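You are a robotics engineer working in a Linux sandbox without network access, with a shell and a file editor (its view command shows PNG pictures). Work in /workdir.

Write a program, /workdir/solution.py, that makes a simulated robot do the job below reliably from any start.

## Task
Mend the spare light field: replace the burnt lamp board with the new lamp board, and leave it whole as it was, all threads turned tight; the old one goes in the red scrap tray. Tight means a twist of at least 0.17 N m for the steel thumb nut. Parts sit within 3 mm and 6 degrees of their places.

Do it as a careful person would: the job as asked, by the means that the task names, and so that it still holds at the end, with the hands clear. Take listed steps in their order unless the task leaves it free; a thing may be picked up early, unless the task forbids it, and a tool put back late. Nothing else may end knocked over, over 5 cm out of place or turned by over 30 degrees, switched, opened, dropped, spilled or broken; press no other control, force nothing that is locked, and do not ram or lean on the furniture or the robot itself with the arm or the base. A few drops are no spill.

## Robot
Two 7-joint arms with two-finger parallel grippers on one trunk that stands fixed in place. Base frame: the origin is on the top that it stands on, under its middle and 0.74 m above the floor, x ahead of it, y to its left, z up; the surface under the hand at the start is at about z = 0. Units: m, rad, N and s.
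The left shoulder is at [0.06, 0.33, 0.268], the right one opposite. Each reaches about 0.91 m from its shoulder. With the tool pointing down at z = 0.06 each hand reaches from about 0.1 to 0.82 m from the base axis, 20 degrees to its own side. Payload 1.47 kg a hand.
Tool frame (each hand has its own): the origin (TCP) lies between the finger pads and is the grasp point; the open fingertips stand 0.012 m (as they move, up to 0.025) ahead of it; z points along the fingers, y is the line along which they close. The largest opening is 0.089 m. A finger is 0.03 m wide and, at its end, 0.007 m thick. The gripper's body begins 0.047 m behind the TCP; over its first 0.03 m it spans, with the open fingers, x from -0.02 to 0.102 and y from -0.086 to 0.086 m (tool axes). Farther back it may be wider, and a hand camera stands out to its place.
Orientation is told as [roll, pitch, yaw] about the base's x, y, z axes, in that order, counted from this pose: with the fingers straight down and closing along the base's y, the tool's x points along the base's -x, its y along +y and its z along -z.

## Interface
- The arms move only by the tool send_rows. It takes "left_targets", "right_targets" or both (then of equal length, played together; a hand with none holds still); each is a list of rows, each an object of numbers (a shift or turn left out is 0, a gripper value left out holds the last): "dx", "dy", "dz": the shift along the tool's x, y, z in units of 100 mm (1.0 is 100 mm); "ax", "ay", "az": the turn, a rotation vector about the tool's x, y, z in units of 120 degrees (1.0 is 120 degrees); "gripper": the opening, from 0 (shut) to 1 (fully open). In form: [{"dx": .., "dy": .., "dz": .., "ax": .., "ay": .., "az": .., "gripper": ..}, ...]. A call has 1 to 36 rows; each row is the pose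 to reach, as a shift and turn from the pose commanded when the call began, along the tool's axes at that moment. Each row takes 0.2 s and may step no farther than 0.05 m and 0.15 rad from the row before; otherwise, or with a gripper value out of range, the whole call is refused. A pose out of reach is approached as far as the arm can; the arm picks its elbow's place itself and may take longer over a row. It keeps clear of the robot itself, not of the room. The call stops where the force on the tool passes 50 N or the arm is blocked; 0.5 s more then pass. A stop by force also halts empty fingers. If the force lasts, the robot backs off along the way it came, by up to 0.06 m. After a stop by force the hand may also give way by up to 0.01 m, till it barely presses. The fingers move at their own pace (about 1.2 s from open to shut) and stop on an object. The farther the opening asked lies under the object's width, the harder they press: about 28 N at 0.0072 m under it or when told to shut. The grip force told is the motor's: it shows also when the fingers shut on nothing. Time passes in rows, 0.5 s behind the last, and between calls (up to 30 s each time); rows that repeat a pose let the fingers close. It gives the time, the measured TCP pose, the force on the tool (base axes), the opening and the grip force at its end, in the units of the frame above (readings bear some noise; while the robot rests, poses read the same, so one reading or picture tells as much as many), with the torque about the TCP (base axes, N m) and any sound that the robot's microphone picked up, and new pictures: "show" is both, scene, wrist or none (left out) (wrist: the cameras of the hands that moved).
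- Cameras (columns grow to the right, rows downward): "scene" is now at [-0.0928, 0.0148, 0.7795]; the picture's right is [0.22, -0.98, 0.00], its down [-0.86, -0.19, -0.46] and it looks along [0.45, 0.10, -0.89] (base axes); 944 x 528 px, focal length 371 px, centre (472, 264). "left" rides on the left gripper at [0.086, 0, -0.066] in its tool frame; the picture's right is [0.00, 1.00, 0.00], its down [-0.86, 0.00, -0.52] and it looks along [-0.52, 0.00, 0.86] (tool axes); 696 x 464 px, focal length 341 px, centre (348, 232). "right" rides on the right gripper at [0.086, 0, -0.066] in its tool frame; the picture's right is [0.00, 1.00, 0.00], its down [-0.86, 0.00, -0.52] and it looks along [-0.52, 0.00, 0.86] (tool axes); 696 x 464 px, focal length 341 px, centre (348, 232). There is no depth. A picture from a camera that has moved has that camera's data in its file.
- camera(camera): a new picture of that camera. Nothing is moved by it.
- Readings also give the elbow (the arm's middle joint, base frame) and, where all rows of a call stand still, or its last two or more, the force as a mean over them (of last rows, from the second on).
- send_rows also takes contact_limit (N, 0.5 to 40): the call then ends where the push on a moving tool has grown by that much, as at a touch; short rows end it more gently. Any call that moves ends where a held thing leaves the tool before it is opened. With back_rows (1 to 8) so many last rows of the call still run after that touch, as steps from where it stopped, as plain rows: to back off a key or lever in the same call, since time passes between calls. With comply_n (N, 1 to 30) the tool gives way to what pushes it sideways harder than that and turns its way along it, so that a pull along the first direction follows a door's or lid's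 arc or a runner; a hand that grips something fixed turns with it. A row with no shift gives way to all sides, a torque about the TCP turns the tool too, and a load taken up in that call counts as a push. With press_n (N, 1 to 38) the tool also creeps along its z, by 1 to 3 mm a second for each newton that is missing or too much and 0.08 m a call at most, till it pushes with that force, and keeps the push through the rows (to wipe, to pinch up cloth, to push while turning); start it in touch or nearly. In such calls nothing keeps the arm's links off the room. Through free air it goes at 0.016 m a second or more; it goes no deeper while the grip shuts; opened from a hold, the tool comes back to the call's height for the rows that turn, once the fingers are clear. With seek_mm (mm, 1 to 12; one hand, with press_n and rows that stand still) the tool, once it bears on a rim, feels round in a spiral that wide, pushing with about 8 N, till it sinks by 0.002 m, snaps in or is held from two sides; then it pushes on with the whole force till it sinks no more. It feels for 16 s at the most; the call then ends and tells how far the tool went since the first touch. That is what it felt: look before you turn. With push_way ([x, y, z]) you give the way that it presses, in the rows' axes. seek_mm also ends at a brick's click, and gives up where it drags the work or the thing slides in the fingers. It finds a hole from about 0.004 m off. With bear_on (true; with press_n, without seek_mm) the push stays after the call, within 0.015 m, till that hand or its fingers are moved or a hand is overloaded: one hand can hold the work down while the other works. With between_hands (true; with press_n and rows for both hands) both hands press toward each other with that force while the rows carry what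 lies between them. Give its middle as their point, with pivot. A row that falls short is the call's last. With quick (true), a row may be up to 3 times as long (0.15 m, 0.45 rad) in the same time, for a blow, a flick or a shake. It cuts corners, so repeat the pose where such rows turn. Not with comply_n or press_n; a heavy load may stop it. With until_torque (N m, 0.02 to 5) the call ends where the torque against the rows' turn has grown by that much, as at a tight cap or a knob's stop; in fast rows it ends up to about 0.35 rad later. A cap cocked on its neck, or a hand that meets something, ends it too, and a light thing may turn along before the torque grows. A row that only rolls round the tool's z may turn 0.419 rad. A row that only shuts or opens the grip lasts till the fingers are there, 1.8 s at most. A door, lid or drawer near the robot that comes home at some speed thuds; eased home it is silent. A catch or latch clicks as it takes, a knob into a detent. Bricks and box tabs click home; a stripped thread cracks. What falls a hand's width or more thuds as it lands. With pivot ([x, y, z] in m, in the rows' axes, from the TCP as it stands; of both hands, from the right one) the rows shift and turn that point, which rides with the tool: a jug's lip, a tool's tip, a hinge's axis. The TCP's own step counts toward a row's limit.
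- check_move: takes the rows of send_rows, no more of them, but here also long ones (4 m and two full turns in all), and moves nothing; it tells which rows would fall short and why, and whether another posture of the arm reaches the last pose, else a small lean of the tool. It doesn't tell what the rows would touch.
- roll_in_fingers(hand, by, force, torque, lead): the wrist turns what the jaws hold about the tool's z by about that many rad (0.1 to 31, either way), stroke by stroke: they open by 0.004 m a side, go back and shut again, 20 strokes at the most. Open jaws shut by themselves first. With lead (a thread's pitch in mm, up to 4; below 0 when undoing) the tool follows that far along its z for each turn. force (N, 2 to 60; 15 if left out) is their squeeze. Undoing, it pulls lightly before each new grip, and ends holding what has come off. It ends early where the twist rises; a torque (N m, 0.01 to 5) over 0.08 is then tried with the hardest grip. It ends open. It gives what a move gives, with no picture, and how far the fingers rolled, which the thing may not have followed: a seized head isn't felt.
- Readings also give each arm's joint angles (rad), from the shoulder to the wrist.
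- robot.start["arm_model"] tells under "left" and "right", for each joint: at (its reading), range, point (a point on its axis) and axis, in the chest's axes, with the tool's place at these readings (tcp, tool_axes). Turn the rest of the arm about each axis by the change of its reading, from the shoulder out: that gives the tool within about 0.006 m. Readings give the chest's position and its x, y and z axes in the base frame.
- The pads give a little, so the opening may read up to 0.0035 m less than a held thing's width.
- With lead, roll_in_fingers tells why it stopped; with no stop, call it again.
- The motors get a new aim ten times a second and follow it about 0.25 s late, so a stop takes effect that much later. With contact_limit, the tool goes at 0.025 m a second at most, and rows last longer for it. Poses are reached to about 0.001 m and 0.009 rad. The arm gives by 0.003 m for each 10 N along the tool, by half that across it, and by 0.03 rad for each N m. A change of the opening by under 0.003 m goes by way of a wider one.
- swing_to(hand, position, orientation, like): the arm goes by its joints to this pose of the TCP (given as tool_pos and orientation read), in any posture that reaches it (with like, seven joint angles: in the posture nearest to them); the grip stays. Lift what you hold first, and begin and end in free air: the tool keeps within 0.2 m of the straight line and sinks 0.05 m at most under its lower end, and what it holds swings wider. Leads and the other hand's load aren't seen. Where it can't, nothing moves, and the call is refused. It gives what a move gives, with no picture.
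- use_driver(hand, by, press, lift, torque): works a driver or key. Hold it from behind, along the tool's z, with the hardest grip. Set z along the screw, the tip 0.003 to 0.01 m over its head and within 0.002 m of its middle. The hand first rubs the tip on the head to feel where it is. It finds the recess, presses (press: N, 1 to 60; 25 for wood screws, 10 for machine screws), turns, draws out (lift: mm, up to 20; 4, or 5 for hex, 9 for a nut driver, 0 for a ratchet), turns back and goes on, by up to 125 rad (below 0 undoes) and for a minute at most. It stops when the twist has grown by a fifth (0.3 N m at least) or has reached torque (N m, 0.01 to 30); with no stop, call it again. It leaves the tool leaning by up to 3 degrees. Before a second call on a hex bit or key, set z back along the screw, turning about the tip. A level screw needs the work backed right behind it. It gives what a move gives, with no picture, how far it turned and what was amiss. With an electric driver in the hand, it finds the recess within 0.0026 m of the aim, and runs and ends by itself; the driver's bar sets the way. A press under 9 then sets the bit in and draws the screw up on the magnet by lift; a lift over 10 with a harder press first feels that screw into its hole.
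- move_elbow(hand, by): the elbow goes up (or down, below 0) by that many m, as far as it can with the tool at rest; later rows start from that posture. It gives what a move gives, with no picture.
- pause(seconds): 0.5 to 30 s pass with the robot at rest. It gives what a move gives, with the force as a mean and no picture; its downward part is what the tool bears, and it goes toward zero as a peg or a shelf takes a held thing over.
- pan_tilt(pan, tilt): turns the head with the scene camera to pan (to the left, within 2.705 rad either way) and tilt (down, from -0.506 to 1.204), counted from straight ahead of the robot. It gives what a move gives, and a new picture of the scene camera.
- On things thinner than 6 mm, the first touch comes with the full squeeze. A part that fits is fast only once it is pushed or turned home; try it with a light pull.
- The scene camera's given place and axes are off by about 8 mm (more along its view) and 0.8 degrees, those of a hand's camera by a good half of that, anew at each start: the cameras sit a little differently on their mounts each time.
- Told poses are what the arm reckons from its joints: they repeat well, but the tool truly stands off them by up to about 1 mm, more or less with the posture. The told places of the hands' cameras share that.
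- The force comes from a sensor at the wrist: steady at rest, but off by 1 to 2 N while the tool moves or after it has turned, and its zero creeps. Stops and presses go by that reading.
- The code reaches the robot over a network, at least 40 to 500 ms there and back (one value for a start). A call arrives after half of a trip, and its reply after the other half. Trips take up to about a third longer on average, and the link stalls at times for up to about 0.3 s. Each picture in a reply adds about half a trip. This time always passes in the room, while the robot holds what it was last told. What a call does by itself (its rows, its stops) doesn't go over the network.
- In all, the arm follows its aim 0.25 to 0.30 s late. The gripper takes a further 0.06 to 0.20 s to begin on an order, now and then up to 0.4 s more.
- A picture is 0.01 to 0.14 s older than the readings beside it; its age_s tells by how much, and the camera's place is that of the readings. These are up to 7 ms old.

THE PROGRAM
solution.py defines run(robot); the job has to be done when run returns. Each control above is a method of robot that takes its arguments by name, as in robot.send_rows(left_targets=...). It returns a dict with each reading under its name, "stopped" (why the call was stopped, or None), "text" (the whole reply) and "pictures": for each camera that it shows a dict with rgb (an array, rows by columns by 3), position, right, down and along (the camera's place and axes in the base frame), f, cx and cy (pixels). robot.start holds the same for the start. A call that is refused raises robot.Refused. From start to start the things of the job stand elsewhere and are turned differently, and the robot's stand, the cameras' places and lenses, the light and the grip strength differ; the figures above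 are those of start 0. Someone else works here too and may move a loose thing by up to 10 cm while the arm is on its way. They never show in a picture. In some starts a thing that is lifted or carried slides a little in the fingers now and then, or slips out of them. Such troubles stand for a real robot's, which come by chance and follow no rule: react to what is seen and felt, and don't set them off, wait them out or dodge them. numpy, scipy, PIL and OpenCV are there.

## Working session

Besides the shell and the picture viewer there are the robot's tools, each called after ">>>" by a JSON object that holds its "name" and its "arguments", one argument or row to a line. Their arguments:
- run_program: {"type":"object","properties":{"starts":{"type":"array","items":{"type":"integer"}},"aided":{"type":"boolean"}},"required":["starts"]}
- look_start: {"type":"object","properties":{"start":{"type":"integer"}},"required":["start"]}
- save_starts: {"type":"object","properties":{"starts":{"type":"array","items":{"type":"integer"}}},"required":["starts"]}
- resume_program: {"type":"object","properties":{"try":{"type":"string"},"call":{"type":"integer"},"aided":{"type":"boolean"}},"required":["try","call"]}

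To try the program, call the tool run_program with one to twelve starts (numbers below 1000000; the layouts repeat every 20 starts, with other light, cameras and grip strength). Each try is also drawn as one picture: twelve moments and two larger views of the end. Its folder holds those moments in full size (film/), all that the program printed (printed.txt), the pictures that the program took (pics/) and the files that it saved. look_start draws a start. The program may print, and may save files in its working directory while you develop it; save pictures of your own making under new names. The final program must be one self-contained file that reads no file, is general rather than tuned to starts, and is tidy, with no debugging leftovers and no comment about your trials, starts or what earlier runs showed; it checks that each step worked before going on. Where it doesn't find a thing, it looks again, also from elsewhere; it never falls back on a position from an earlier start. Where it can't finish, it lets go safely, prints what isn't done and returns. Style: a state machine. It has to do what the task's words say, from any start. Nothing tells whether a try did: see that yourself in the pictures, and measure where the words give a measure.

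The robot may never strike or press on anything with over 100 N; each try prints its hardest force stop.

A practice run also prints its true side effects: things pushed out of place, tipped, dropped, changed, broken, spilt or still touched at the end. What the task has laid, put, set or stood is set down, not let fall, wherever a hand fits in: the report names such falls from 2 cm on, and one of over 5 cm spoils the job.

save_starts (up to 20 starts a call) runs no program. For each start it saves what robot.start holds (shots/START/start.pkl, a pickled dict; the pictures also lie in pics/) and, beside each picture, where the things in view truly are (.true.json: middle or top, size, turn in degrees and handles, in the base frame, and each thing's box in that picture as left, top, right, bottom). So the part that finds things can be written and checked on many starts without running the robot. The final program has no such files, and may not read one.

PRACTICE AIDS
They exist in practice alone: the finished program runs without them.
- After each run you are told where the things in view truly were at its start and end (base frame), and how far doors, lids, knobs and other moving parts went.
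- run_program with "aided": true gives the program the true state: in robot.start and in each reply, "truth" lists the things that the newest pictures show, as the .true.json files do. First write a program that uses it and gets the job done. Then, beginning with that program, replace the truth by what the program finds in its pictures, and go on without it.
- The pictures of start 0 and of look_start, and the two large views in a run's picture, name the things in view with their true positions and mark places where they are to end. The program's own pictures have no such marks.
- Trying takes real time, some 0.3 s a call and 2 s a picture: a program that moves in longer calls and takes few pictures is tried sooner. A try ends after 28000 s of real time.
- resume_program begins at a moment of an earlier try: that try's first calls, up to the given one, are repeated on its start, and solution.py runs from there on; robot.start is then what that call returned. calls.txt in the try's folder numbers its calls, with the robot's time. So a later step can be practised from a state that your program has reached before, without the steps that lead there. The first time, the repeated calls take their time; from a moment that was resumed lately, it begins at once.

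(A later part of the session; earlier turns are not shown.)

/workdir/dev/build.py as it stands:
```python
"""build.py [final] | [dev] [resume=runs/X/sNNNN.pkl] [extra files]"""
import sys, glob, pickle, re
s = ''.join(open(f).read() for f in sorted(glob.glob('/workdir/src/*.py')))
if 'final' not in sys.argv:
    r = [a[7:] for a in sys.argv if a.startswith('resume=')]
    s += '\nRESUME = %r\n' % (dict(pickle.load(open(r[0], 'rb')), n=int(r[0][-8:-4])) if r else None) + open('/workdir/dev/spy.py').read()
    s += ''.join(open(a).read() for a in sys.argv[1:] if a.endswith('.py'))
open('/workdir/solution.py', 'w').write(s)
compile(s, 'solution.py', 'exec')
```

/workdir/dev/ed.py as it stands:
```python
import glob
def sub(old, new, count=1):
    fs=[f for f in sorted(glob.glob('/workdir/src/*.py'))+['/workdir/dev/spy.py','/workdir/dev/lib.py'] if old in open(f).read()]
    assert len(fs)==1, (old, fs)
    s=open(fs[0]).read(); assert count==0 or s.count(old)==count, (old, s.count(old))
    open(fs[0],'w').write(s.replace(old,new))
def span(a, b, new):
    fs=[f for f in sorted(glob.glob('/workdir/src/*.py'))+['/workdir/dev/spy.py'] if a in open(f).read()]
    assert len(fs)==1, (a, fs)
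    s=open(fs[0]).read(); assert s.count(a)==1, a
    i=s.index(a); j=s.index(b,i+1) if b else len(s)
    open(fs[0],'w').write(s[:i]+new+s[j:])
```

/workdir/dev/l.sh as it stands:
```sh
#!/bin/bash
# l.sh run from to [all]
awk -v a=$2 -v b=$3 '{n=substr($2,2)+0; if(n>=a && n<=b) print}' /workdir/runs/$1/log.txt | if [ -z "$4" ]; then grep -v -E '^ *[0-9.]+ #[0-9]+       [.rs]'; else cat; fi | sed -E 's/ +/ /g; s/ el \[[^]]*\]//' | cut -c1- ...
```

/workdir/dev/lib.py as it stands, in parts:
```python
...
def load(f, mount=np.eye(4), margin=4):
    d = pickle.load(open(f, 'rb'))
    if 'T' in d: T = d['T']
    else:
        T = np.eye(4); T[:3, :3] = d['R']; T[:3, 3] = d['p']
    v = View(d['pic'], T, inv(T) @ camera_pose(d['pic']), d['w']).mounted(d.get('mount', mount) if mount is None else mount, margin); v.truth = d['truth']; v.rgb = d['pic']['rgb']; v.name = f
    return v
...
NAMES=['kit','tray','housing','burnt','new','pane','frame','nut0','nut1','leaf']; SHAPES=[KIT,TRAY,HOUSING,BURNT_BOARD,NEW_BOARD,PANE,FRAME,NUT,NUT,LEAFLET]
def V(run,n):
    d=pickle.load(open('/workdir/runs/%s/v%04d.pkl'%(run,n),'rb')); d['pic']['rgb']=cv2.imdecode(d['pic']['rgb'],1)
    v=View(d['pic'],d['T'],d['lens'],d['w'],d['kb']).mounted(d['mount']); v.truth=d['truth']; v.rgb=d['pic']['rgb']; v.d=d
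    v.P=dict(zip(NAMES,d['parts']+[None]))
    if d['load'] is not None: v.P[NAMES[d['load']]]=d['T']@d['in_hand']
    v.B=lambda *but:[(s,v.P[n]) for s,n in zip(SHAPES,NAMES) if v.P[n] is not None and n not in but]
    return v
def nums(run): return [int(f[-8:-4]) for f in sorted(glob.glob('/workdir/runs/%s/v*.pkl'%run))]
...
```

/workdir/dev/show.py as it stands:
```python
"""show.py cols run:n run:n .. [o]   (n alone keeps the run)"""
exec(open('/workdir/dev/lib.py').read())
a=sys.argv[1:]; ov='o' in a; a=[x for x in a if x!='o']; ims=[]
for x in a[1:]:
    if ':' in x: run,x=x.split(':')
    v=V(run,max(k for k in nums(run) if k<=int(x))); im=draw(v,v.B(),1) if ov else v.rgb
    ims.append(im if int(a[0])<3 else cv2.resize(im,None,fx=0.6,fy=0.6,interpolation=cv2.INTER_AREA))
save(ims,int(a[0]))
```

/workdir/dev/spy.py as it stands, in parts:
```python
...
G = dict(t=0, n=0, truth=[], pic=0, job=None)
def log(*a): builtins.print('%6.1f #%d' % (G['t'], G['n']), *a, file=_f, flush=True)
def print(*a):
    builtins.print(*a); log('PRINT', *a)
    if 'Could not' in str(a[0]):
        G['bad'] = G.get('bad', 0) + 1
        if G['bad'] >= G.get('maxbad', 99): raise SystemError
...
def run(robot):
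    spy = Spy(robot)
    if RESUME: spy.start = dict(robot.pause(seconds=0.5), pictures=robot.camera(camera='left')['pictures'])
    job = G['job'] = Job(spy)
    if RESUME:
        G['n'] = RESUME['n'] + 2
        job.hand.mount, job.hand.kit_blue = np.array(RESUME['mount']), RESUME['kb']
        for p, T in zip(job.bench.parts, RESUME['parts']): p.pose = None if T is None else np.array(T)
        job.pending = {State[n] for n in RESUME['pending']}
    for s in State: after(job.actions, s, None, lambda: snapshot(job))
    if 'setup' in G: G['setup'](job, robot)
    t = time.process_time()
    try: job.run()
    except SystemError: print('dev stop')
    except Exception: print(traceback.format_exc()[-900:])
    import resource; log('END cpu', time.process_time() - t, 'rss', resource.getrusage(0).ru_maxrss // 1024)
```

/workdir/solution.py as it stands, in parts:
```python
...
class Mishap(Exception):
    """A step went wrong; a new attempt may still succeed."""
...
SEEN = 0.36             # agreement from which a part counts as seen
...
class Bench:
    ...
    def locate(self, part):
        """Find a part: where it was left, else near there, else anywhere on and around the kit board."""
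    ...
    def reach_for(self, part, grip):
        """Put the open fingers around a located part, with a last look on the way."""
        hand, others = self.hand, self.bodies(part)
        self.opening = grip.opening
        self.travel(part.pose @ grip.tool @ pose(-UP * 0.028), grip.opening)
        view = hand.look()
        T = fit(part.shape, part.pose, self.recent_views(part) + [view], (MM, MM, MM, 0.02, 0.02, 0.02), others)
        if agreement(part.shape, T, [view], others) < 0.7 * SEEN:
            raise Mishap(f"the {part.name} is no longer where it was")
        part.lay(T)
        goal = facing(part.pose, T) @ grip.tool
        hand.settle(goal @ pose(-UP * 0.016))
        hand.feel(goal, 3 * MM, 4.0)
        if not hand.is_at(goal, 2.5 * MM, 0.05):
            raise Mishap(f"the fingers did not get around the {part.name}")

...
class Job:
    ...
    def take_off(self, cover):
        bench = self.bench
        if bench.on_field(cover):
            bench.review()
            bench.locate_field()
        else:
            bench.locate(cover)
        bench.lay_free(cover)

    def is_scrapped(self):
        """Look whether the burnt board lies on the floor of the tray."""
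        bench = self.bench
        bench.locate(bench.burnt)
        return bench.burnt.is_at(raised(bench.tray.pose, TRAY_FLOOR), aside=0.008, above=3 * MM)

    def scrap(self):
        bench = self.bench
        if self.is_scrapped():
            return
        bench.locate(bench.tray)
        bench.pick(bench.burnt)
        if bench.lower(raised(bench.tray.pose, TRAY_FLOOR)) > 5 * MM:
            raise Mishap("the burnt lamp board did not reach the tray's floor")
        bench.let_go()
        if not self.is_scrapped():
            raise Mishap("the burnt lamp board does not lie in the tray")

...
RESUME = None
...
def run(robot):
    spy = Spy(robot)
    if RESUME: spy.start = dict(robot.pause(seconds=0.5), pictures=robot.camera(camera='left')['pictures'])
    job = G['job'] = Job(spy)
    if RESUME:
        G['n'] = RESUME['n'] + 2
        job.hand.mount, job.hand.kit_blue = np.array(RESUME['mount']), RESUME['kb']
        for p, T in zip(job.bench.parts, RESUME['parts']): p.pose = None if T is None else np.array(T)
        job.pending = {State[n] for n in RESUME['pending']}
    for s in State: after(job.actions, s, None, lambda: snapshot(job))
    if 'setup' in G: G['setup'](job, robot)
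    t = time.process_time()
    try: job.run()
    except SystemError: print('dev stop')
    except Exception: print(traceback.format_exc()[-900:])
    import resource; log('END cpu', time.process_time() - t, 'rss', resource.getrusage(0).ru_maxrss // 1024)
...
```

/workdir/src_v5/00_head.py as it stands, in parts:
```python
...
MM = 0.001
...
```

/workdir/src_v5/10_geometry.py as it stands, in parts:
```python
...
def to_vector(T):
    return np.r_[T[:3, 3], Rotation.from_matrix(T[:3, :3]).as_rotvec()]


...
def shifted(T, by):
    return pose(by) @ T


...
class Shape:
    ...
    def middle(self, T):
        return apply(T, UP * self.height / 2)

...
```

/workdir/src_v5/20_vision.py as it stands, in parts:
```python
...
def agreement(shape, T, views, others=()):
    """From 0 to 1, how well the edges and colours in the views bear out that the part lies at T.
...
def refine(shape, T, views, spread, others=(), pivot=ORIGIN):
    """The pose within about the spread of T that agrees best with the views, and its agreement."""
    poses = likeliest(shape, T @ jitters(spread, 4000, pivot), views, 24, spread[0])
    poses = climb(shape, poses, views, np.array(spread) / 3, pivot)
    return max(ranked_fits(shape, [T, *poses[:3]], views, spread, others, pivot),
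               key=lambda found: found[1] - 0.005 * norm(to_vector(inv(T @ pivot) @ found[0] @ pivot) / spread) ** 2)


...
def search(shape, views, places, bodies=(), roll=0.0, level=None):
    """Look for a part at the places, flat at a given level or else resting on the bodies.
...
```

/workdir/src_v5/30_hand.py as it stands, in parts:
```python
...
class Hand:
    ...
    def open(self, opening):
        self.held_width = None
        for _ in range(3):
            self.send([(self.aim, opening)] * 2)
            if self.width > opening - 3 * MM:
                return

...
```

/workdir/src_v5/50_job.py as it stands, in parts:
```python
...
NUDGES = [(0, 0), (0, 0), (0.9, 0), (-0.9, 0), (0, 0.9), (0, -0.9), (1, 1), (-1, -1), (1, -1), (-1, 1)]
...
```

```bash
cd /workdir && cat > dev/nudge.py <<'E'
G['maxbad'] = 6
NUDGES[:0] = [(-1.0, 0), (0, 1.3), (1.5, 0)]
E
python dev/build.py dev resume=runs/024_start87/s0352.pkl dev/nudge.py
```

```text
(no output)
```

>>> {"name": "resume_program", "arguments": {
  "try": "024_start87",
  "call": 352,
  "aided": true
}}

```text
start 87: the program crashed; ended at 763 s after 2 calls; force stops 0; side effects: none; picture: runs/025_start87/film.png
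truly, at the start (base frame, m): light field housing middle [0.238, 0.045, 0.036], turned -90.0 degrees; new lamp board middle [0.386, 0.025, 0.018], turned 101.0 degrees; opal pane middle [0.238, 0.045, 0.049], turned -90.0 degrees; wooden field frame middle [0.238, 0.045, 0.054], turned -90.0 degrees; steel thumb nut middle [0.238, 0.113, 0.057], turned -90.0 degrees; steel thumb nut middle [0.238, -0.023, 0.057], turned -90.0 degrees; scrap tray top [0.225, -0.155, 0.013], turned 90.0 degrees; light field leaflet middle [0.573, 0.021, 0.133], turned -91.0 degrees; red scrap tray middle [0.225, -0.155, 0.02], turned -90.0 degrees; repair kit board middle [0.3, 0.045, 0.005], turned -90.0 degrees
truly, at the end (base frame, m): light field housing middle [0.238, 0.045, 0.036], turned -90.0 degrees; opal pane middle [0.238, 0.045, 0.049], turned -90.0 degrees; wooden field frame middle [0.239, 0.229, 0.019], turned -90.0 degrees; steel thumb nut middle [0.334, 0.178, 0.016], turned -97.0 degrees; steel thumb nut middle [0.346, 0.12, 0.016], turned -105.0 degrees; burnt lamp board middle [0.224, -0.156, 0.022], turned -90.0 degrees; scrap tray top [0.225, -0.155, 0.013], turned 90.0 degrees; repair kit board middle [0.3, 0.045, 0.005], turned -90.0 degrees; red scrap tray middle [0.225, -0.155, 0.02], turned -90.0 degrees; light field leaflet middle [0.573, 0.021, 0.133], turned -91.0 degrees
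Traceback (most recent call last):
  File "solution.py", line 1722, in run
    job = G['job'] = Job(spy)
                     ~~~^^^^^
  File "solution.py", line 1379, in __init__
    self.robot, self.hand = robot, Hand(robot)
                                   ~~~~^^^^^^^
  File "solution.py", line 760, in __init__
    self.shoulder = np.add(robot.start["chest position"], robot.start["arm_model"]["left"]["point"][0])
                                                          ~~~~~~~~~~~^^^^^^^^^^^^^
KeyError: 'arm_model'
```

```bash
cd /workdir && python - <<'E'
import pickle
s=pickle.load(open('shots/87/start.pkl','rb')); print(s['arm_model']['left']['point'][0], s['chest position'])
exec(open('dev/ed.py').read())
sub("pictures=robot.camera(camera='left')['pictures'])", "pictures=robot.camera(camera='left')['pictures'], arm_model=dict(left=dict(point=[%r])))" % (list(map(float,s['arm_model']['left']['point'][0])),))
E
python dev/build.py dev resume=runs/024_start87/s0352.pkl dev/nudge.py
```

```text
[0.06, 0.33, 0.0] [0.0001, 0.0001, 0.2679]
```

>>> {"name": "resume_program", "arguments": {
  "try": "024_start87",
  "call": 352,
  "aided": true
}}

```text
start 87: the program ran to its end; ended at 1083 s after 151 calls; force stops 0; side effects: none; picture: runs/026_start87/film.png
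truly, at the start (base frame, m): light field housing middle [0.238, 0.045, 0.036], turned -90.0 degrees; new lamp board middle [0.386, 0.025, 0.018], turned 101.0 degrees; opal pane middle [0.238, 0.045, 0.049], turned -90.0 degrees; wooden field frame middle [0.238, 0.045, 0.054], turned -90.0 degrees; steel thumb nut middle [0.238, 0.113, 0.057], turned -90.0 degrees; steel thumb nut middle [0.238, -0.023, 0.057], turned -90.0 degrees; scrap tray top [0.225, -0.155, 0.013], turned 90.0 degrees; light field leaflet middle [0.573, 0.021, 0.133], turned -91.0 degrees; red scrap tray middle [0.225, -0.155, 0.02], turned -90.0 degrees; repair kit board middle [0.3, 0.045, 0.005], turned -90.0 degrees
truly, at the end (base frame, m): light field housing middle [0.237, 0.045, 0.036], turned -90.0 degrees; opal pane middle [0.238, 0.045, 0.049], turned -90.0 degrees; wooden field frame middle [0.238, 0.044, 0.054], turned -90.0 degrees; steel thumb nut middle [0.334, 0.178, 0.016], turned -97.0 degrees; steel thumb nut middle [0.237, -0.023, 0.063], turned -114.0 degrees; burnt lamp board middle [0.224, -0.156, 0.022], turned -90.0 degrees; scrap tray top [0.225, -0.155, 0.013], turned 90.0 degrees; repair kit board middle [0.3, 0.045, 0.005], turned -90.0 degrees; red scrap tray middle [0.225, -0.155, 0.02], turned -90.0 degrees; light field leaflet middle [0.573, 0.021, 0.133], turned -91.0 degrees
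Could not turn the first thumb nut tight yet: the thumb nut is no longer where it was
Could not turn the first thumb nut tight yet: the thumb nut is no longer where it was
Could not turn the first thumb nut tight yet: the thumb nut is no longer where it was
Could not turn the first thumb nut tight yet: the thumb nut is no longer where it was
Could not turn the first thumb nut tight yet: the thumb nut is no longer where it was
Could not turn the first thumb nut tight yet: the thumb nut is no longer where it was
dev stop
```

```bash
cd /workdir && dev/l.sh 026_start87 350 470 | cut -c1-200
```

```text
 0.0 #354 STATE mount frame
 769.6 #358 seen field frame [237.8 228.8 19.1] y89.7 t0.0 ERR [-1.2 -0.2 0.1] y-90.0 t0 q0.94
 776.9 #362 seen pane [237.2 45.3 49.1] y89.8 t0.0 ERR [-0.8 0.3 0.1] y-90.0 t0 q0.85
 776.9 #362 field housing [236.8 45.6 35.5] y89.9 t0.0 ERR [-1.2 0.6 -0.5] y-90.0 t0
 789.5 #370 reached field frame [237.9 229. 19.2] y89.7 t0.0 ERR [-1.1 -0. 0.2] y-90.0 t0 cost 0.00 [-34. -51.79 33.74]
 796.3 #373 in hand [-34.9 47.22 42.84] [ 0.13 9.26 -0.06] field frame [236. 229.5 46.5] y89.6 t0.1 ERR [-1. 0.5 -0.5] y-90.0 t0
 802.2 #376 in hand [-34.88 47.12 42.79] [ 0.19 9.38 -0.01] field frame [236.5 44.5 86.3] y89.6 t0.5 ERR [-1.5 0.5 0.3] y-90.0 t1
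 811.3 #381 in hand [-34.81 47.89 40.76] [ 0.11 6.82 -0.01] field frame [237. 44.9 56.1] y89.8 t2.6 ERR [-2. 0.9 0.1] y-90.0 t2
 811.3 #381 lowered 4.5 goal [236.8 44.63 44. ] off [-0.25 0.34 2.08] tilt 2.6
 821.2 #387 seen field frame [237.3 44.7 54.3] y90.0 t0.0 ERR [-1.7 0.7 0.3] y-90.0 t0 q0.90
 821.2 #387 STATE fasten thumb nut
 821.2 #387 STATE mount thumb nut
 830.0 #392 seen nut [344.9 120. 16.2] y90.0 t0.0 ERR [-1.1 -0. 0.2] y-105.0 t0 q0.78
 837.1 #396 seen field frame [237.1 44.8 54.3] y89.9 t0.0 ERR [-1.9 0.8 0.3] y-90.0 t0 q0.91
 837.1 #396 field housing [236.4 45.5 35.5] y90.0 t0.0 ERR [-1.6 0.5 -0.5] y-90.0 t0
 850.1 #404 reached nut [344.9 119.9 16.5] y90.0 t0.0 ERR [-1.1 -0.1 0.5] y-105.0 t0 cost 0.00 [ 0. 0. 27.92]
 857.1 #407 in hand [ 0.01 1.37 27.63] [ 0.18 -0.63 -0.44] nut [343.5 120.3 44.7] y89.8 t0.9 ERR [-1.5 0.3 0.7] y-107.0 t0
 862.8 #410 in hand [ 0.02 1.13 27.69] [ 0.01 0.18 -0.56] nut [236.5 -23.5 83.7] y89.9 t0.4 ERR [-1.5 -0.5 0.7] y-107.0 t0
 870.4 #415 in hand [ 0.1 1.12 27.67] [ 0.01 0.2 -1.25] nut [236. -23.4 63.6] y89.9 t0.7 ERR [-1. -0.4 0.6] y-114.0 t0
 870.4 #415 lowered 0.3 goal [236.41 -23.52 56.5 ] off [-0.42 -0.01 0.13] tilt 0.7
 880.0 #421 seen nut [236.2 -23. 62.9] y90.0 t0.0 ERR [-0.8 0. -0.1] y-114.0 t0 q0.81
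 888.0 #423 PRINT Could not turn the first thumb nut tight yet: the thumb nut is no longer where it was
 888.0 #423 STATE recover 
 899.5 #428 STATE fasten thumb nut
 899.5 #428 STATE mount thumb nut
 913.6 #436 seen nut [235.9 -23.1 63.3] y90.0 t0.0 ERR [-1.1 -0.1 0.3] y-114.0 t0 q0.82
 927.8 #439 PRINT Could not turn the first thumb nut tight yet: the thumb nut is no longer where it was
 927.8 #439 STATE recover 
 939.3 #444 STATE fasten thumb nut
 939.3 #444 STATE mount thumb nut
 953.0 #452 seen nut [235.8 -23. 63.2] y90.0 t0.0 ERR [-1.2 0. 0.2] y-114.0 t0 q0.80
 967.1 #455 PRINT Could not turn the first thumb nut tight yet: the thumb nut is no longer where it was
 967.1 #455 STATE recover 
 978.5 #460 STATE fasten thumb nut
 978.5 #460 STATE mount thumb nut
 992.2 #468 seen nut [235.9 -22.9 63. ] y90.0 t0.0 ERR [-1.1 0.1 -0. ] y-114.0 t0 q0.79
```

```bash
cd /workdir && cat dev/lib.py; python - <<'E'
import pickle, numpy as np
exec(open('dev/lib.py').read())
a=pickle.load(open('runs/026_start87/v0423.pkl','rb')); b=pickle.load(open('runs/024_start87/s0352.pkl','rb'))
print(to_vector(inv(np.array(b['lens']))@a['lens'])*1000)
E
python dev/show.py 1 026_start87:423
```

```text
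import glob, pickle, sys, os, time
exec(''.join(open(f).read() for f in sorted(glob.glob('/workdir/src/*.py'))))
from PIL import Image
np.set_printoptions(suppress=True, precision=2, linewidth=200)
def load(f, mount=np.eye(4), margin=4):
    d = pickle.load(open(f, 'rb'))
    if 'T' in d: T = d['T']
    else:
        T = np.eye(4); T[:3, :3] = d['R']; T[:3, 3] = d['p']
    v = View(d['pic'], T, inv(T) @ camera_pose(d['pic']), d['w']).mounted(d.get('mount', mount) if mount is None else mount, margin); v.truth = d['truth']; v.rgb = d['pic']['rgb']; v.name = f
    return v
def true_pose(v, name, k=0):
    c = [t for t in v.truth if name in t['name'] and 'centre' in t]
    if len(c) <= k: return None
    t = c[k]
    return pose([t['centre'][0], t['centre'][1], t['centre'][2] - t['size'][2] / 2 if t['tilt'] else t['foot_top_z'][0]], math.radians(t['yaw']))
def draw(v, items, k=2, crop=None, others=()):
    im = cv2.resize(v.rgb, None, fx=k, fy=k, interpolation=cv2.INTER_CUBIC)
    cs, _ = cv2.findContours(cv2.resize((~v.clear).astype(np.uint8), None, fx=k, fy=k), cv2.RETR_LIST, cv2.CHAIN_APPROX_SIMPLE)
    cv2.drawContours(im, cs, -1, (255, 255, 0), 1)
    for shape, T in items:
        i, p, n, o = match_edges(v, shape, T, [b for b in items if b[1] is not T] + list(others), 2)
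        for q, e in zip(p, o):
            cv2.circle(im, tuple(int(a) for a in np.rint((q + 0.5) * k - 0.5)), 1, (0, 255, 0) if abs(e) < 1 else (255, 0, 0), -1)
    if crop: im = im[crop[1] * k:crop[3] * k, crop[0] * k:crop[2] * k]
    return im
def save(ims, cols=2, f='/workdir/pics/a.png'):
    h, w = max(i.shape[0] for i in ims), max(i.shape[1] for i in ims)
    W = np.zeros((h * ((len(ims) + cols - 1) // cols), w * cols, 3), np.uint8)
    for k, i in enumerate(ims): W[(k // cols) * h:(k // cols) * h + i.shape[0], (k % cols) * w:(k % cols) * w + i.shape[1]] = i
    Image.fromarray(W).save(f)
def cal(run, pat='*_cal.pkl'):
    vs = [load(f) for f in sorted(glob.glob(f'/workdir/runs/{run}/{pat}'))]
    T = true_pose(vs[0], 'frame')
    others = [(NUT, T @ pose([0.068 * s, 0, 0.006])) for s in SIDES] + [(PANE, raised(T, -0.003))]
    T1, m = fit_mount(FRAME, T, vs, np.eye(4), others, spans=(25, 20, 15, 12, 10, 7, 5, 3, 2, 2, 2))
    return vs, T, T1, m, others
NAMES=['kit','tray','housing','burnt','new','pane','frame','nut0','nut1','leaf']; SHAPES=[KIT,TRAY,HOUSING,BURNT_BOARD,NEW_BOARD,PANE,FRAME,NUT,NUT,LEAFLET]
def V(run,n):
    d=pickle.load(open('/workdir/runs/%s/v%04d.pkl'%(run,n),'rb')); d['pic']['rgb']=cv2.imdecode(d['pic']['rgb'],1)
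    v=View(d['pic'],d['T'],d['lens'],d['w'],d['kb']).mounted(d['mount']); v.truth=d['truth']; v.rgb=d['pic']['rgb']; v.d=d
    v.P=dict(zip(NAMES,d['parts']+[None]))
    if d['load'] is not None: v.P[NAMES[d['load']]]=d['T']@d['in_hand']
    v.B=lambda *but:[(s,v.P[n]) for s,n in zip(SHAPES,NAMES) if v.P[n] is not None and n not in but]
    return v
def nums(run): return [int(f[-8:-4]) for f in sorted(glob.glob('/workdir/runs/%s/v*.pkl'%run))]
def overviews(run):
    N=nums(run); late=V(run,N[16]); vs=[V(run,n) for n in N[:3]]
    for v in vs: v.mounted(late.d['mount']); v.kit_blue=late.d['kb']
    return vs,late
def runs(*pre):
    R={}
    for p in pre:
        for d in glob.glob('/workdir/runs/%s_*'%p): R[int(d.split('start')[1])]=d.split('/')[-1]
    return [R[k] for k in sorted(R)]
[ 1.31  0.04 -0.05 -1.5  -1.05 -0.43]
```

View /workdir/pics/a.png

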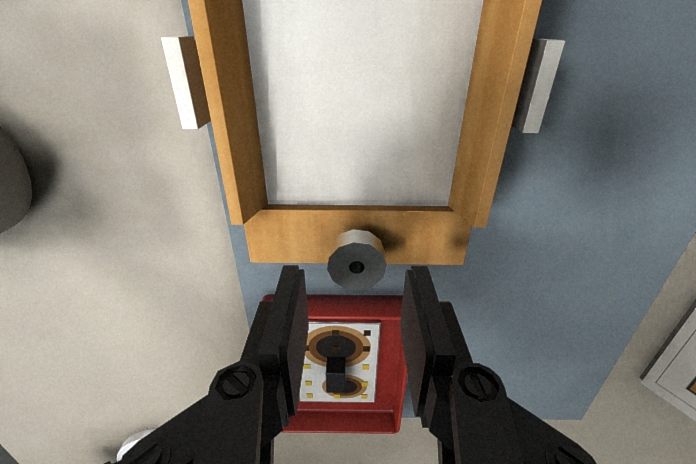

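```bash
cd /workdir && cat > dev/t20.py <<'E'
exec(open('/workdir/dev/lib.py').read())
import re
from multiprocessing import Pool
def one(run):
    L=open('/workdir/runs/%s/log.txt'%run).read().splitlines(); out=[]; N=nums(run)
    for l in L:
        if ' reached ' in l and 'cost' in l:
            n=int(l.split()[1][1:]); k=max(i for i in N if i<n); v=V(run,k)
            m=np.array(re.search(r'\[([^]]*)\]',l)[1].split(),float)*MM
            c=[(norm(s.middle(v.P[nm])-m),nm,s) for s,nm in zip(SHAPES,NAMES) if v.P[nm] is not None]
            _,nm,s=min(c,key=lambda x:x[0])
            T=shifted(v.P[nm],m-s.middle(v.P[nm]))
            a=agreement(s,T,[v],v.B(nm))
            if a<0.55:
                T2,q=refine(s,T,[v],(2*MM,2*MM,0.3*MM,.01,.01,.02),v.B(nm))
                out.append((round(a,2),run,k,nm,round(q,2),((T2-T)[:3,3]*1000).round(1)))
            else: out.append((round(a,2),run,k,nm))
    return out
R=[d.split('/')[-1] for p in ('016','023','024') for d in glob.glob('/workdir/runs/%s_*'%p)]
with Pool(4) as p: A=sum(p.map(one,R),[])
A.sort(key=lambda x:x[0]); print(len(A))
for a in A[:25]: print(*a)
E
nproc; OMP_NUM_THREADS=1 python dev/t20.py; grep -h "no longer where" runs/01[3467]_*/log.txt runs/02[34]_*/log.txt | sed -E 's/.*PRINT//' | sort | uniq -c
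```

```text
2
345
0.33 024_start120 264 new 0.74 [ 0.2  0.7 -0.2]
0.42 016_start25 264 nut1 0.72 [0.3 0.5 0. ]
0.47 023_start129 317 frame 0.91 [-0.3 -0.5 -0.1]
0.49 023_start92 186 pane 0.86 [-0.1 -0.6  0.1]
0.49 023_start129 495 nut0 0.7 [-0.3  0.  -0.1]
0.5 024_start120 579 nut1 0.76 [ 0.2 -0.4 -0.4]
0.5 024_start82 232 burnt 0.72 [0.1 0.8 0.1]
0.52 016_start25 169 nut1 0.78 [0.2 0.4 0. ]
0.52 023_start129 425 nut0 0.74 [-0.4  0.  -0. ]
0.53 016_start23 215 burnt 0.6 [ 0.4  0.3 -0.5]
0.53 023_start32 217 burnt 0.6 [-0.   0.2 -0.2]
0.54 023_start92 217 burnt 0.57 [ 0.2 -0.1  0.1]
0.54 024_start120 555 nut1 0.63 [-0.2 -0.1 -0. ]
0.55 024_start56 510 nut1
0.55 024_start89 612 nut1 0.77 [-0.1 -0.3 -0. ]
0.56 023_start92 251 new
0.56 024_start56 46 nut0
0.56 024_start89 471 nut0
0.56 024_start89 580 nut1
0.56 024_start66 267 new
0.56 024_start66 368 nut0
0.57 023_start57 212 burnt
0.57 023_start105 310 new
0.57 024_start56 265 new
0.58 016_start24 471 nut1
      2  Could not fit the new lamp board yet: the new lamp board is no longer where it was
      1  Could not put the frame back yet: the frame is no longer where it was
      2  Could not put the pane back yet: the pane is no longer where it was
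      3  Could not turn the first thumb nut tight yet: the thumb nut is no longer where it was
      1  Could not turn the second thumb nut tight yet: the thumb nut is no longer where it was
      1  Could not undo the second thumb nut yet: the thumb nut is no longer where it was
```

```bash
cd /workdir && python - <<'E'
exec(open('dev/ed.py').read())
sub('''        if agreement(part.shape, T, [view], others) < 0.7 * SEEN:
            raise Mishap(f"the {part.name} is no longer where it was")
''','''        if agreement(part.shape, T, [view], others) < 0.7 * SEEN:
            T, score = refine(part.shape, T, [view], (2 * MM, 2 * MM, MM / 2, 0.01, 0.01, 0.02), others)
            if score < 1.3 * SEEN:
                raise Mishap(f"the {part.name} is no longer where it was")
''')
E
python dev/build.py dev resume=runs/024_start87/s0352.pkl dev/nudge.py; sed -i 's/^NUDGES\[:0\] = .*/NUDGES[:0] = [(-1.8, -1.0), (1.0, -1.0), (-0.5, 0.4)]/' solution.py; tail -3 solution.py
```

```text
    import resource; log('END cpu', time.process_time() - t, 'rss', resource.getrusage(0).ru_maxrss // 1024)
G['maxbad'] = 6
NUDGES[:0] = [(-1.8, -1.0), (1.0, -1.0), (-0.5, 0.4)]
```

>>> {"name": "resume_program", "arguments": {
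  "try": "024_start87",
  "call": 352,
  "aided": true
}}

```text
start 87: the program ran to its end; ended at 1477 s after 361 calls; force stops 0; side effects: none; picture: runs/027_start87/film.png
truly, at the start (base frame, m): light field housing middle [0.238, 0.045, 0.036], turned -90.0 degrees; new lamp board middle [0.386, 0.025, 0.018], turned 101.0 degrees; opal pane middle [0.238, 0.045, 0.049], turned -90.0 degrees; wooden field frame middle [0.238, 0.045, 0.054], turned -90.0 degrees; steel thumb nut middle [0.238, 0.113, 0.057], turned -90.0 degrees; steel thumb nut middle [0.238, -0.023, 0.057], turned -90.0 degrees; scrap tray top [0.225, -0.155, 0.013], turned 90.0 degrees; light field leaflet middle [0.573, 0.021, 0.133], turned -91.0 degrees; red scrap tray middle [0.225, -0.155, 0.02], turned -90.0 degrees; repair kit board middle [0.3, 0.045, 0.005], turned -90.0 degrees
truly, at the end (base frame, m): light field housing middle [0.239, 0.045, 0.036], turned -89.0 degrees; opal pane middle [0.239, 0.045, 0.049], turned -89.0 degrees; wooden field frame middle [0.24, 0.045, 0.054], turned -89.0 degrees; steel thumb nut middle [0.238, 0.113, 0.057], turned -129.0 degrees; steel thumb nut middle [0.24, -0.023, 0.057], turned -142.0 degrees; burnt lamp board middle [0.225, -0.156, 0.022], turned -90.0 degrees; scrap tray top [0.225, -0.155, 0.013], turned 90.0 degrees; repair kit board middle [0.3, 0.045, 0.005], turned -90.0 degrees; light field leaflet middle [0.573, 0.021, 0.133], turned -91.0 degrees; red scrap tray middle [0.225, -0.155, 0.02], turned -90.0 degrees
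Could not put the frame back yet: the frame does not sit in its place
A thumb nut is tight at 0.38 N m.
A thumb nut is tight at 0.32 N m.
Done: the light field is closed with the new lamp board, and the burnt one lies in the scrap tray.
```

```bash
cd /workdir; dev/l.sh 027_start87 370 480 | cut -c1-200; dev/l.sh 027_start87 376 400 all | grep -E " \. " | sed -E 's/ q \[.*\]//'
```

```text
 790.8 #370 reached field frame [237.8 228.7 19.1] y89.7 t0.0 ERR [-1.2 -0.3 0.1] y-90.0 t0 cost 0.00 [-34. -51.79 33.74]
 797.8 #373 in hand [-34.96 47.13 42.8 ] [0.17 9.57 0.37] field frame [236.3 230.1 46.1] y89.4 t0.1 ERR [-1.7 1.1 0.1] y-90.0 t0
 803.6 #376 in hand [-34.95 47.09 42.89] [0.19 9.57 0.34] field frame [237.3 43.9 86.5] y90.0 t0.2 ERR [-1.7 0.9 -0.5] y-90.0 t1
 813.5 #382 in hand [-34.71 50.07 33.8 ] [ 0.24 -1.65 0.44] field frame [238.6 43.4 72.1] y89.7 t11.3 ERR [-1.4 0.4 0.1] y-90.0 t11
 813.5 #382 lowered 28.1 goal [237.61 43.55 44. ] off [-0.97 -0.18 18.31] tilt 11.3
 820.3 #386 in hand [-34.93 49.28 38.62] [0.02 2.21 0.25] field frame [236.8 46.7 81.1] y90.0 t3.5 ERR [-1.2 0.7 -0.9] y-90.0 t4
 829.2 #391 in hand [-35.02 49.29 37.7 ] [0.04 1.53 0.73] field frame [237.2 46.1 56.8] y90.1 t1.0 ERR [-1.8 0.1 -0.2] y-90.0 t1
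 829.2 #391 lowered 4.0 goal [237.61 46.35 44. ] off [-0.55 -0.12 2.78] tilt 1.0
 838.9 #397 seen field frame [237.2 45.7 56.6] y89.9 t1.6 ERR [-1.8 0.7 0.6] y-90.0 t2 q0.90
 838.9 #397 PRINT Could not put the frame back yet: the frame does not sit in its place
 838.9 #397 STATE recover 
 847.8 #402 STATE mount frame
 854.1 #406 seen field frame [237.2 45.7 56.4] y89.9 t1.7 ERR [-1.8 0.7 0.4] y-90.0 t2 q0.90
 865.1 #413 reached field frame [237.3 45.8 56.4] y89.9 t1.6 ERR [-1.7 0.8 0.4] y-90.0 t2 cost 0.00 [-34. -51.79 33.74]
 872.1 #416 in hand [-34.81 46.71 45.7 ] [-0.03 10.62 -1.05] field frame [234.9 46.9 80.9] y89.9 t1.0 ERR [-2.1 0.9 -0.1] y-90.0 t1
 881.0 #421 in hand [-34.77 46.67 45.64] [-0.03 10.67 -1.05] field frame [378.6 4.6 34.5] y89.8 t0.5 ERR [-1.4 0.6 -0.5] y-90.0 t1
 885.6 #423 in hand [-34.7 46.82 44.96] [-0.01 10.22 -0.95] field frame [379. 4.4 19. ] y89.7 t0.3 ERR [-1. 0.4 0. ] y-90.0 t0
 885.6 #423 lowered 0.4 goal [378.42 5.05 9. ] off [ 0.53 -0.65 0.04] tilt 0.3
 898.6 #430 seen field frame [379. 4.1 18.9] y89.6 t0.0 ERR [-1. 0.1 -0.1] y-90.0 t0 q0.87
 906.1 #434 seen pane [236.8 45.1 49.1] y89.7 t0.0 ERR [-1.2 0.1 0.1] y-90.0 t0 q0.91
 906.1 #434 field housing [236.4 45.5 35.5] y89.9 t0.0 ERR [-1.6 0.5 -0.5] y-90.0 t0
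 921.0 #442 reached field frame [379. 4.2 18.9] y89.7 t0.0 ERR [-1. 0.2 -0.1] y-90.0 t0 cost 0.00 [-34. -51.79 33.74]
 928.0 #445 in hand [-34.26 47.01 42.47] [0.17 9.95 0.07] field frame [377. 4.6 46.8] y89.5 t0.1 ERR [-2. 0.6 -0.2] y-90.0 t0
 933.4 #448 in hand [-34.38 47.15 43.44] [0.27 9.36 0.48] field frame [238. 44.8 86.2] y89.4 t1.0 ERR [-2. 0.8 0.2] y-90.0 t1
 943.3 #454 in hand [-34.46 50.29 34.87] [ 0.33 -1.8 0.66] field frame [238.3 44.5 71.3] y89.4 t11.0 ERR [-1.7 0.5 0.3] y-90.0 t11
 943.3 #454 lowered 27.2 goal [237.38 43.7 44. ] off [-0.95 0.82 17.53] tilt 11.0
 950.8 #458 in hand [-34.41 49.25 39.64] [0.08 2.64 0.41] field frame [237. 45.5 81.6] y90.2 t4.4 ERR [-1. 0.5 -0.4] y-90.0 t5
 960.0 #463 in hand [-34.41 49.37 38.95] [0.12 2.2 0.67] field frame [237.1 46. 54.1] y89.9 t0.6 ERR [-0.9 1. -0.9] y-90.0 t0
 960.0 #463 lowered 0.7 goal [237.39 46.5 44. ] off [-0.45 -0.46 0.14] tilt 0.6
 969.7 #469 seen field frame [237.2 45.2 54.2] y89.9 t0.0 ERR [-0.8 0.2 0.2] y-90.0 t0 q0.91
 969.7 #469 STATE fasten thumb nut
 969.7 #469 STATE mount thumb nut
 989.3 #479 seen nut [344.8 120.2 15.8] y90.0 t0.0 ERR [-1.2 0.2 -0.2] y-105.0 t0 q0.79
 803.6 #376 . send 1 {'show': 'wrist'} p [290.9 9.4 111.4] o [0.164, 0.007, 1.574] F [0.0, 0.2, -0.5] Tz 0.01 w 0.0076 
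 805.4 #377 . send 1 p [291.2 9.1 106.2] o [0.163, 0.007, 1.574] F [0.0, 0.1, -0.3] Tz 0.01 w 0.0076 
 806.6 #378 . send 1 p [291.4 9.1 102.1] o [0.171, 0.004, 1.576] F [-0.1, 0.1, -0.3] Tz 0.01 w 0.0076 
 807.8 #379 . send 1 p [291.4 9.1 100.2] o [0.171, 0.004, 1.574] F [-0.1, 0.4, -0.3] Tz 0.02 w 0.0076 
 810.2 #380 . send 12 {'contact_limit': 3.0} p [291.1 8.9 90.4] o [0.166, 0.007, 1.572] F [0.2, -0.4, -0.6] Tz -0.01 w 0.0071 STOP stopped in row 7 (left hand): the force on the tool cha
 812.3 #381 . send 7 {'contact_limit': 6.0} p [292.3 8.6 87.7] o [0.166, 0.007, 1.572] F [1.4, 0.5, 2.1] Tz -0.03 w 0.0071 STOP stopped in row 6 (left hand): the force on the tool change
 813.5 #382 . send 1 {'show': 'wrist'} p [291.7 8.9 87.5] o [0.168, 0.007, 1.572] F [2.0, 0.2, 3.2] Tz -0.02 w 0.0071 
 816.5 #383 . send 7 {'contact_limit': 6.0} p [291. 9.4 100.6] o [0.166, 0.007, 1.572] F [-0.1, -0.1, -0.7] Tz -0.01 w 0.0071 
 817.7 #384 . send 1 p [290.1 9.2 111.1] o [0.166, 0.007, 1.572] F [0.0, -0.1, -0.8] Tz 0.0 w 0.0071 
 819.1 #385 . send 2 p [285.7 12. 111.4] o [-0.025, 0.014, 1.569] F [0.2, 0.1, -0.8] Tz -0.01 w 0.0071 
 820.3 #386 . send 1 {'show': 'wrist'} p [285.8 12.2 111.3] o [-0.022, 0.013, 1.571] F [0.1, 0.0, -0.5] Tz 0.0 w 0.0071 
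 822.1 #387 . send 1 p [287. 11.8 106.2] o [0.042, -0.002, 1.569] F [-0.1, 0.1, -0.4] Tz 0.01 w 0.0071 
 823.3 #388 . send 1 p [288.3 11.3 105.3] o [0.035, 0.012, 1.569] F [-0.2, -0.2, -0.3] Tz -0.01 w 0.0071 
 824.5 #389 . send 1 p [288.3 11.6 101. ] o [0.039, 0.0, 1.569] F [-0.1, -0.1, -0.8] Tz 0.0 w 0.0071 
 828.0 #390 . send 12 {'contact_limit': 3.0} p [287.8 11.2 82.1] o [0.04, -0.002, 1.571] F [0.0, -0.2, -0.2] Tz 0.03 w 0.0071 STOP stopped in row 12 (left hand): the force on the tool chan
 829.2 #391 . send 1 {'show': 'wrist'} p [288. 11.5 82.5] o [0.043, 0.005, 1.573] F [-0.5, -1.6, 0.6] Tz 0.06 w 0.0071 
 831.6 #392 . send 2 p [288. 11.7 82.4] o [0.036, 0.009, 1.573] F [-0.1, 0.0, -0.1] Tz 0.0 w 0.0199 
 832.8 #393 . send 1 p [288.7 12.4 107.3] o [0.035, 0.009, 1.573] F [-0.1, 0.2, 0.3] Tz -0.01 w 0.0199 
 834.4 #394 . send 3 p [236.8 105.4 159.5] o [-0.005, 0.353, 1.569] F [0.1, 0.1, 0.0] Tz -0.01 w 0.0888 
 835.6 #395 . send 1 {'show': 'wrist'} p [237.5 105.2 159.6] o [0.0, 0.347, 1.571] F [0.1, -0.1, 0.0] Tz -0.01 w 0.0888 
 837.7 #396 . send 4 p [237.9 52.2 175. ] o [-0.005, -0.11, 1.574] F [0.1, 0.1, -0.2] Tz 0.0 w 0.0888 
 838.9 #397 . send 1 {'show': 'wrist'} p [237.7 52.5 174.7] o [-0.005, -0.108, 1.574] F [0.0, 0.1, -0.3] Tz 0.0 w 0.0888 
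 842.3 #398 . send 2 p [237.7 52.4 174.7] o [-0.005, -0.108, 1.574] F [0.0, -0.1, -0.2] Tz -0.01 w 0.0199 
 843.5 #399 . send 1 p [237.3 49.4 199.6] o [-0.005, -0.11, 1.572] F [0.0, 0.2, -0.1] Tz -0.01 w 0.0199 
 844.7 #400 . send 1 p [236.6 49.3 199.6] o [-0.004, -0.114, 1.573] F [0.0, 0.0, -0.2] Tz 0.0 w 0.0199 
```

```bash
cd /workdir && python - <<'E'
exec(open('dev/ed.py').read())
sub('''        bench = self.bench
        bench.locate(bench.burnt)
        return''','''        bench = self.bench
        bench.locate(bench.tray)
        bench.locate(bench.burnt)
        return''')
sub('''            return
        bench.locate(bench.tray)
''','''            return
''')
sub('''        bench.locate(bench.tray)
        if not self.is_scrapped():
            self.pending''','''        if not self.is_scrapped():
            self.pending''')
sub("job.hand.mount, job.hand.kit_blue = np.array(RESUME['mount']), RESUME['kb']","job.hand.mount, job.hand.kit_blue, job.hand.lens = np.array(RESUME['mount']), RESUME['kb'], np.array(RESUME['lens'])")
E
python dev/build.py final; python -m pyflakes solution.py 2>&1 | head; awk 'length>120' solution.py | wc -l; grep -n -E "open\(|pickle|truth" solution.py; md5sum solution.py
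```

```text
python3.13: No module named pyflakes
2
859:    def open(self, opening):
882:        self.open(NUT_OPENING)
1301:        self.hand.open(self.opening)
1411:                self.reopen()
1438:    def reopen(self):
ceb41c715c24c58c5de1de398aec748c  solution.py
```

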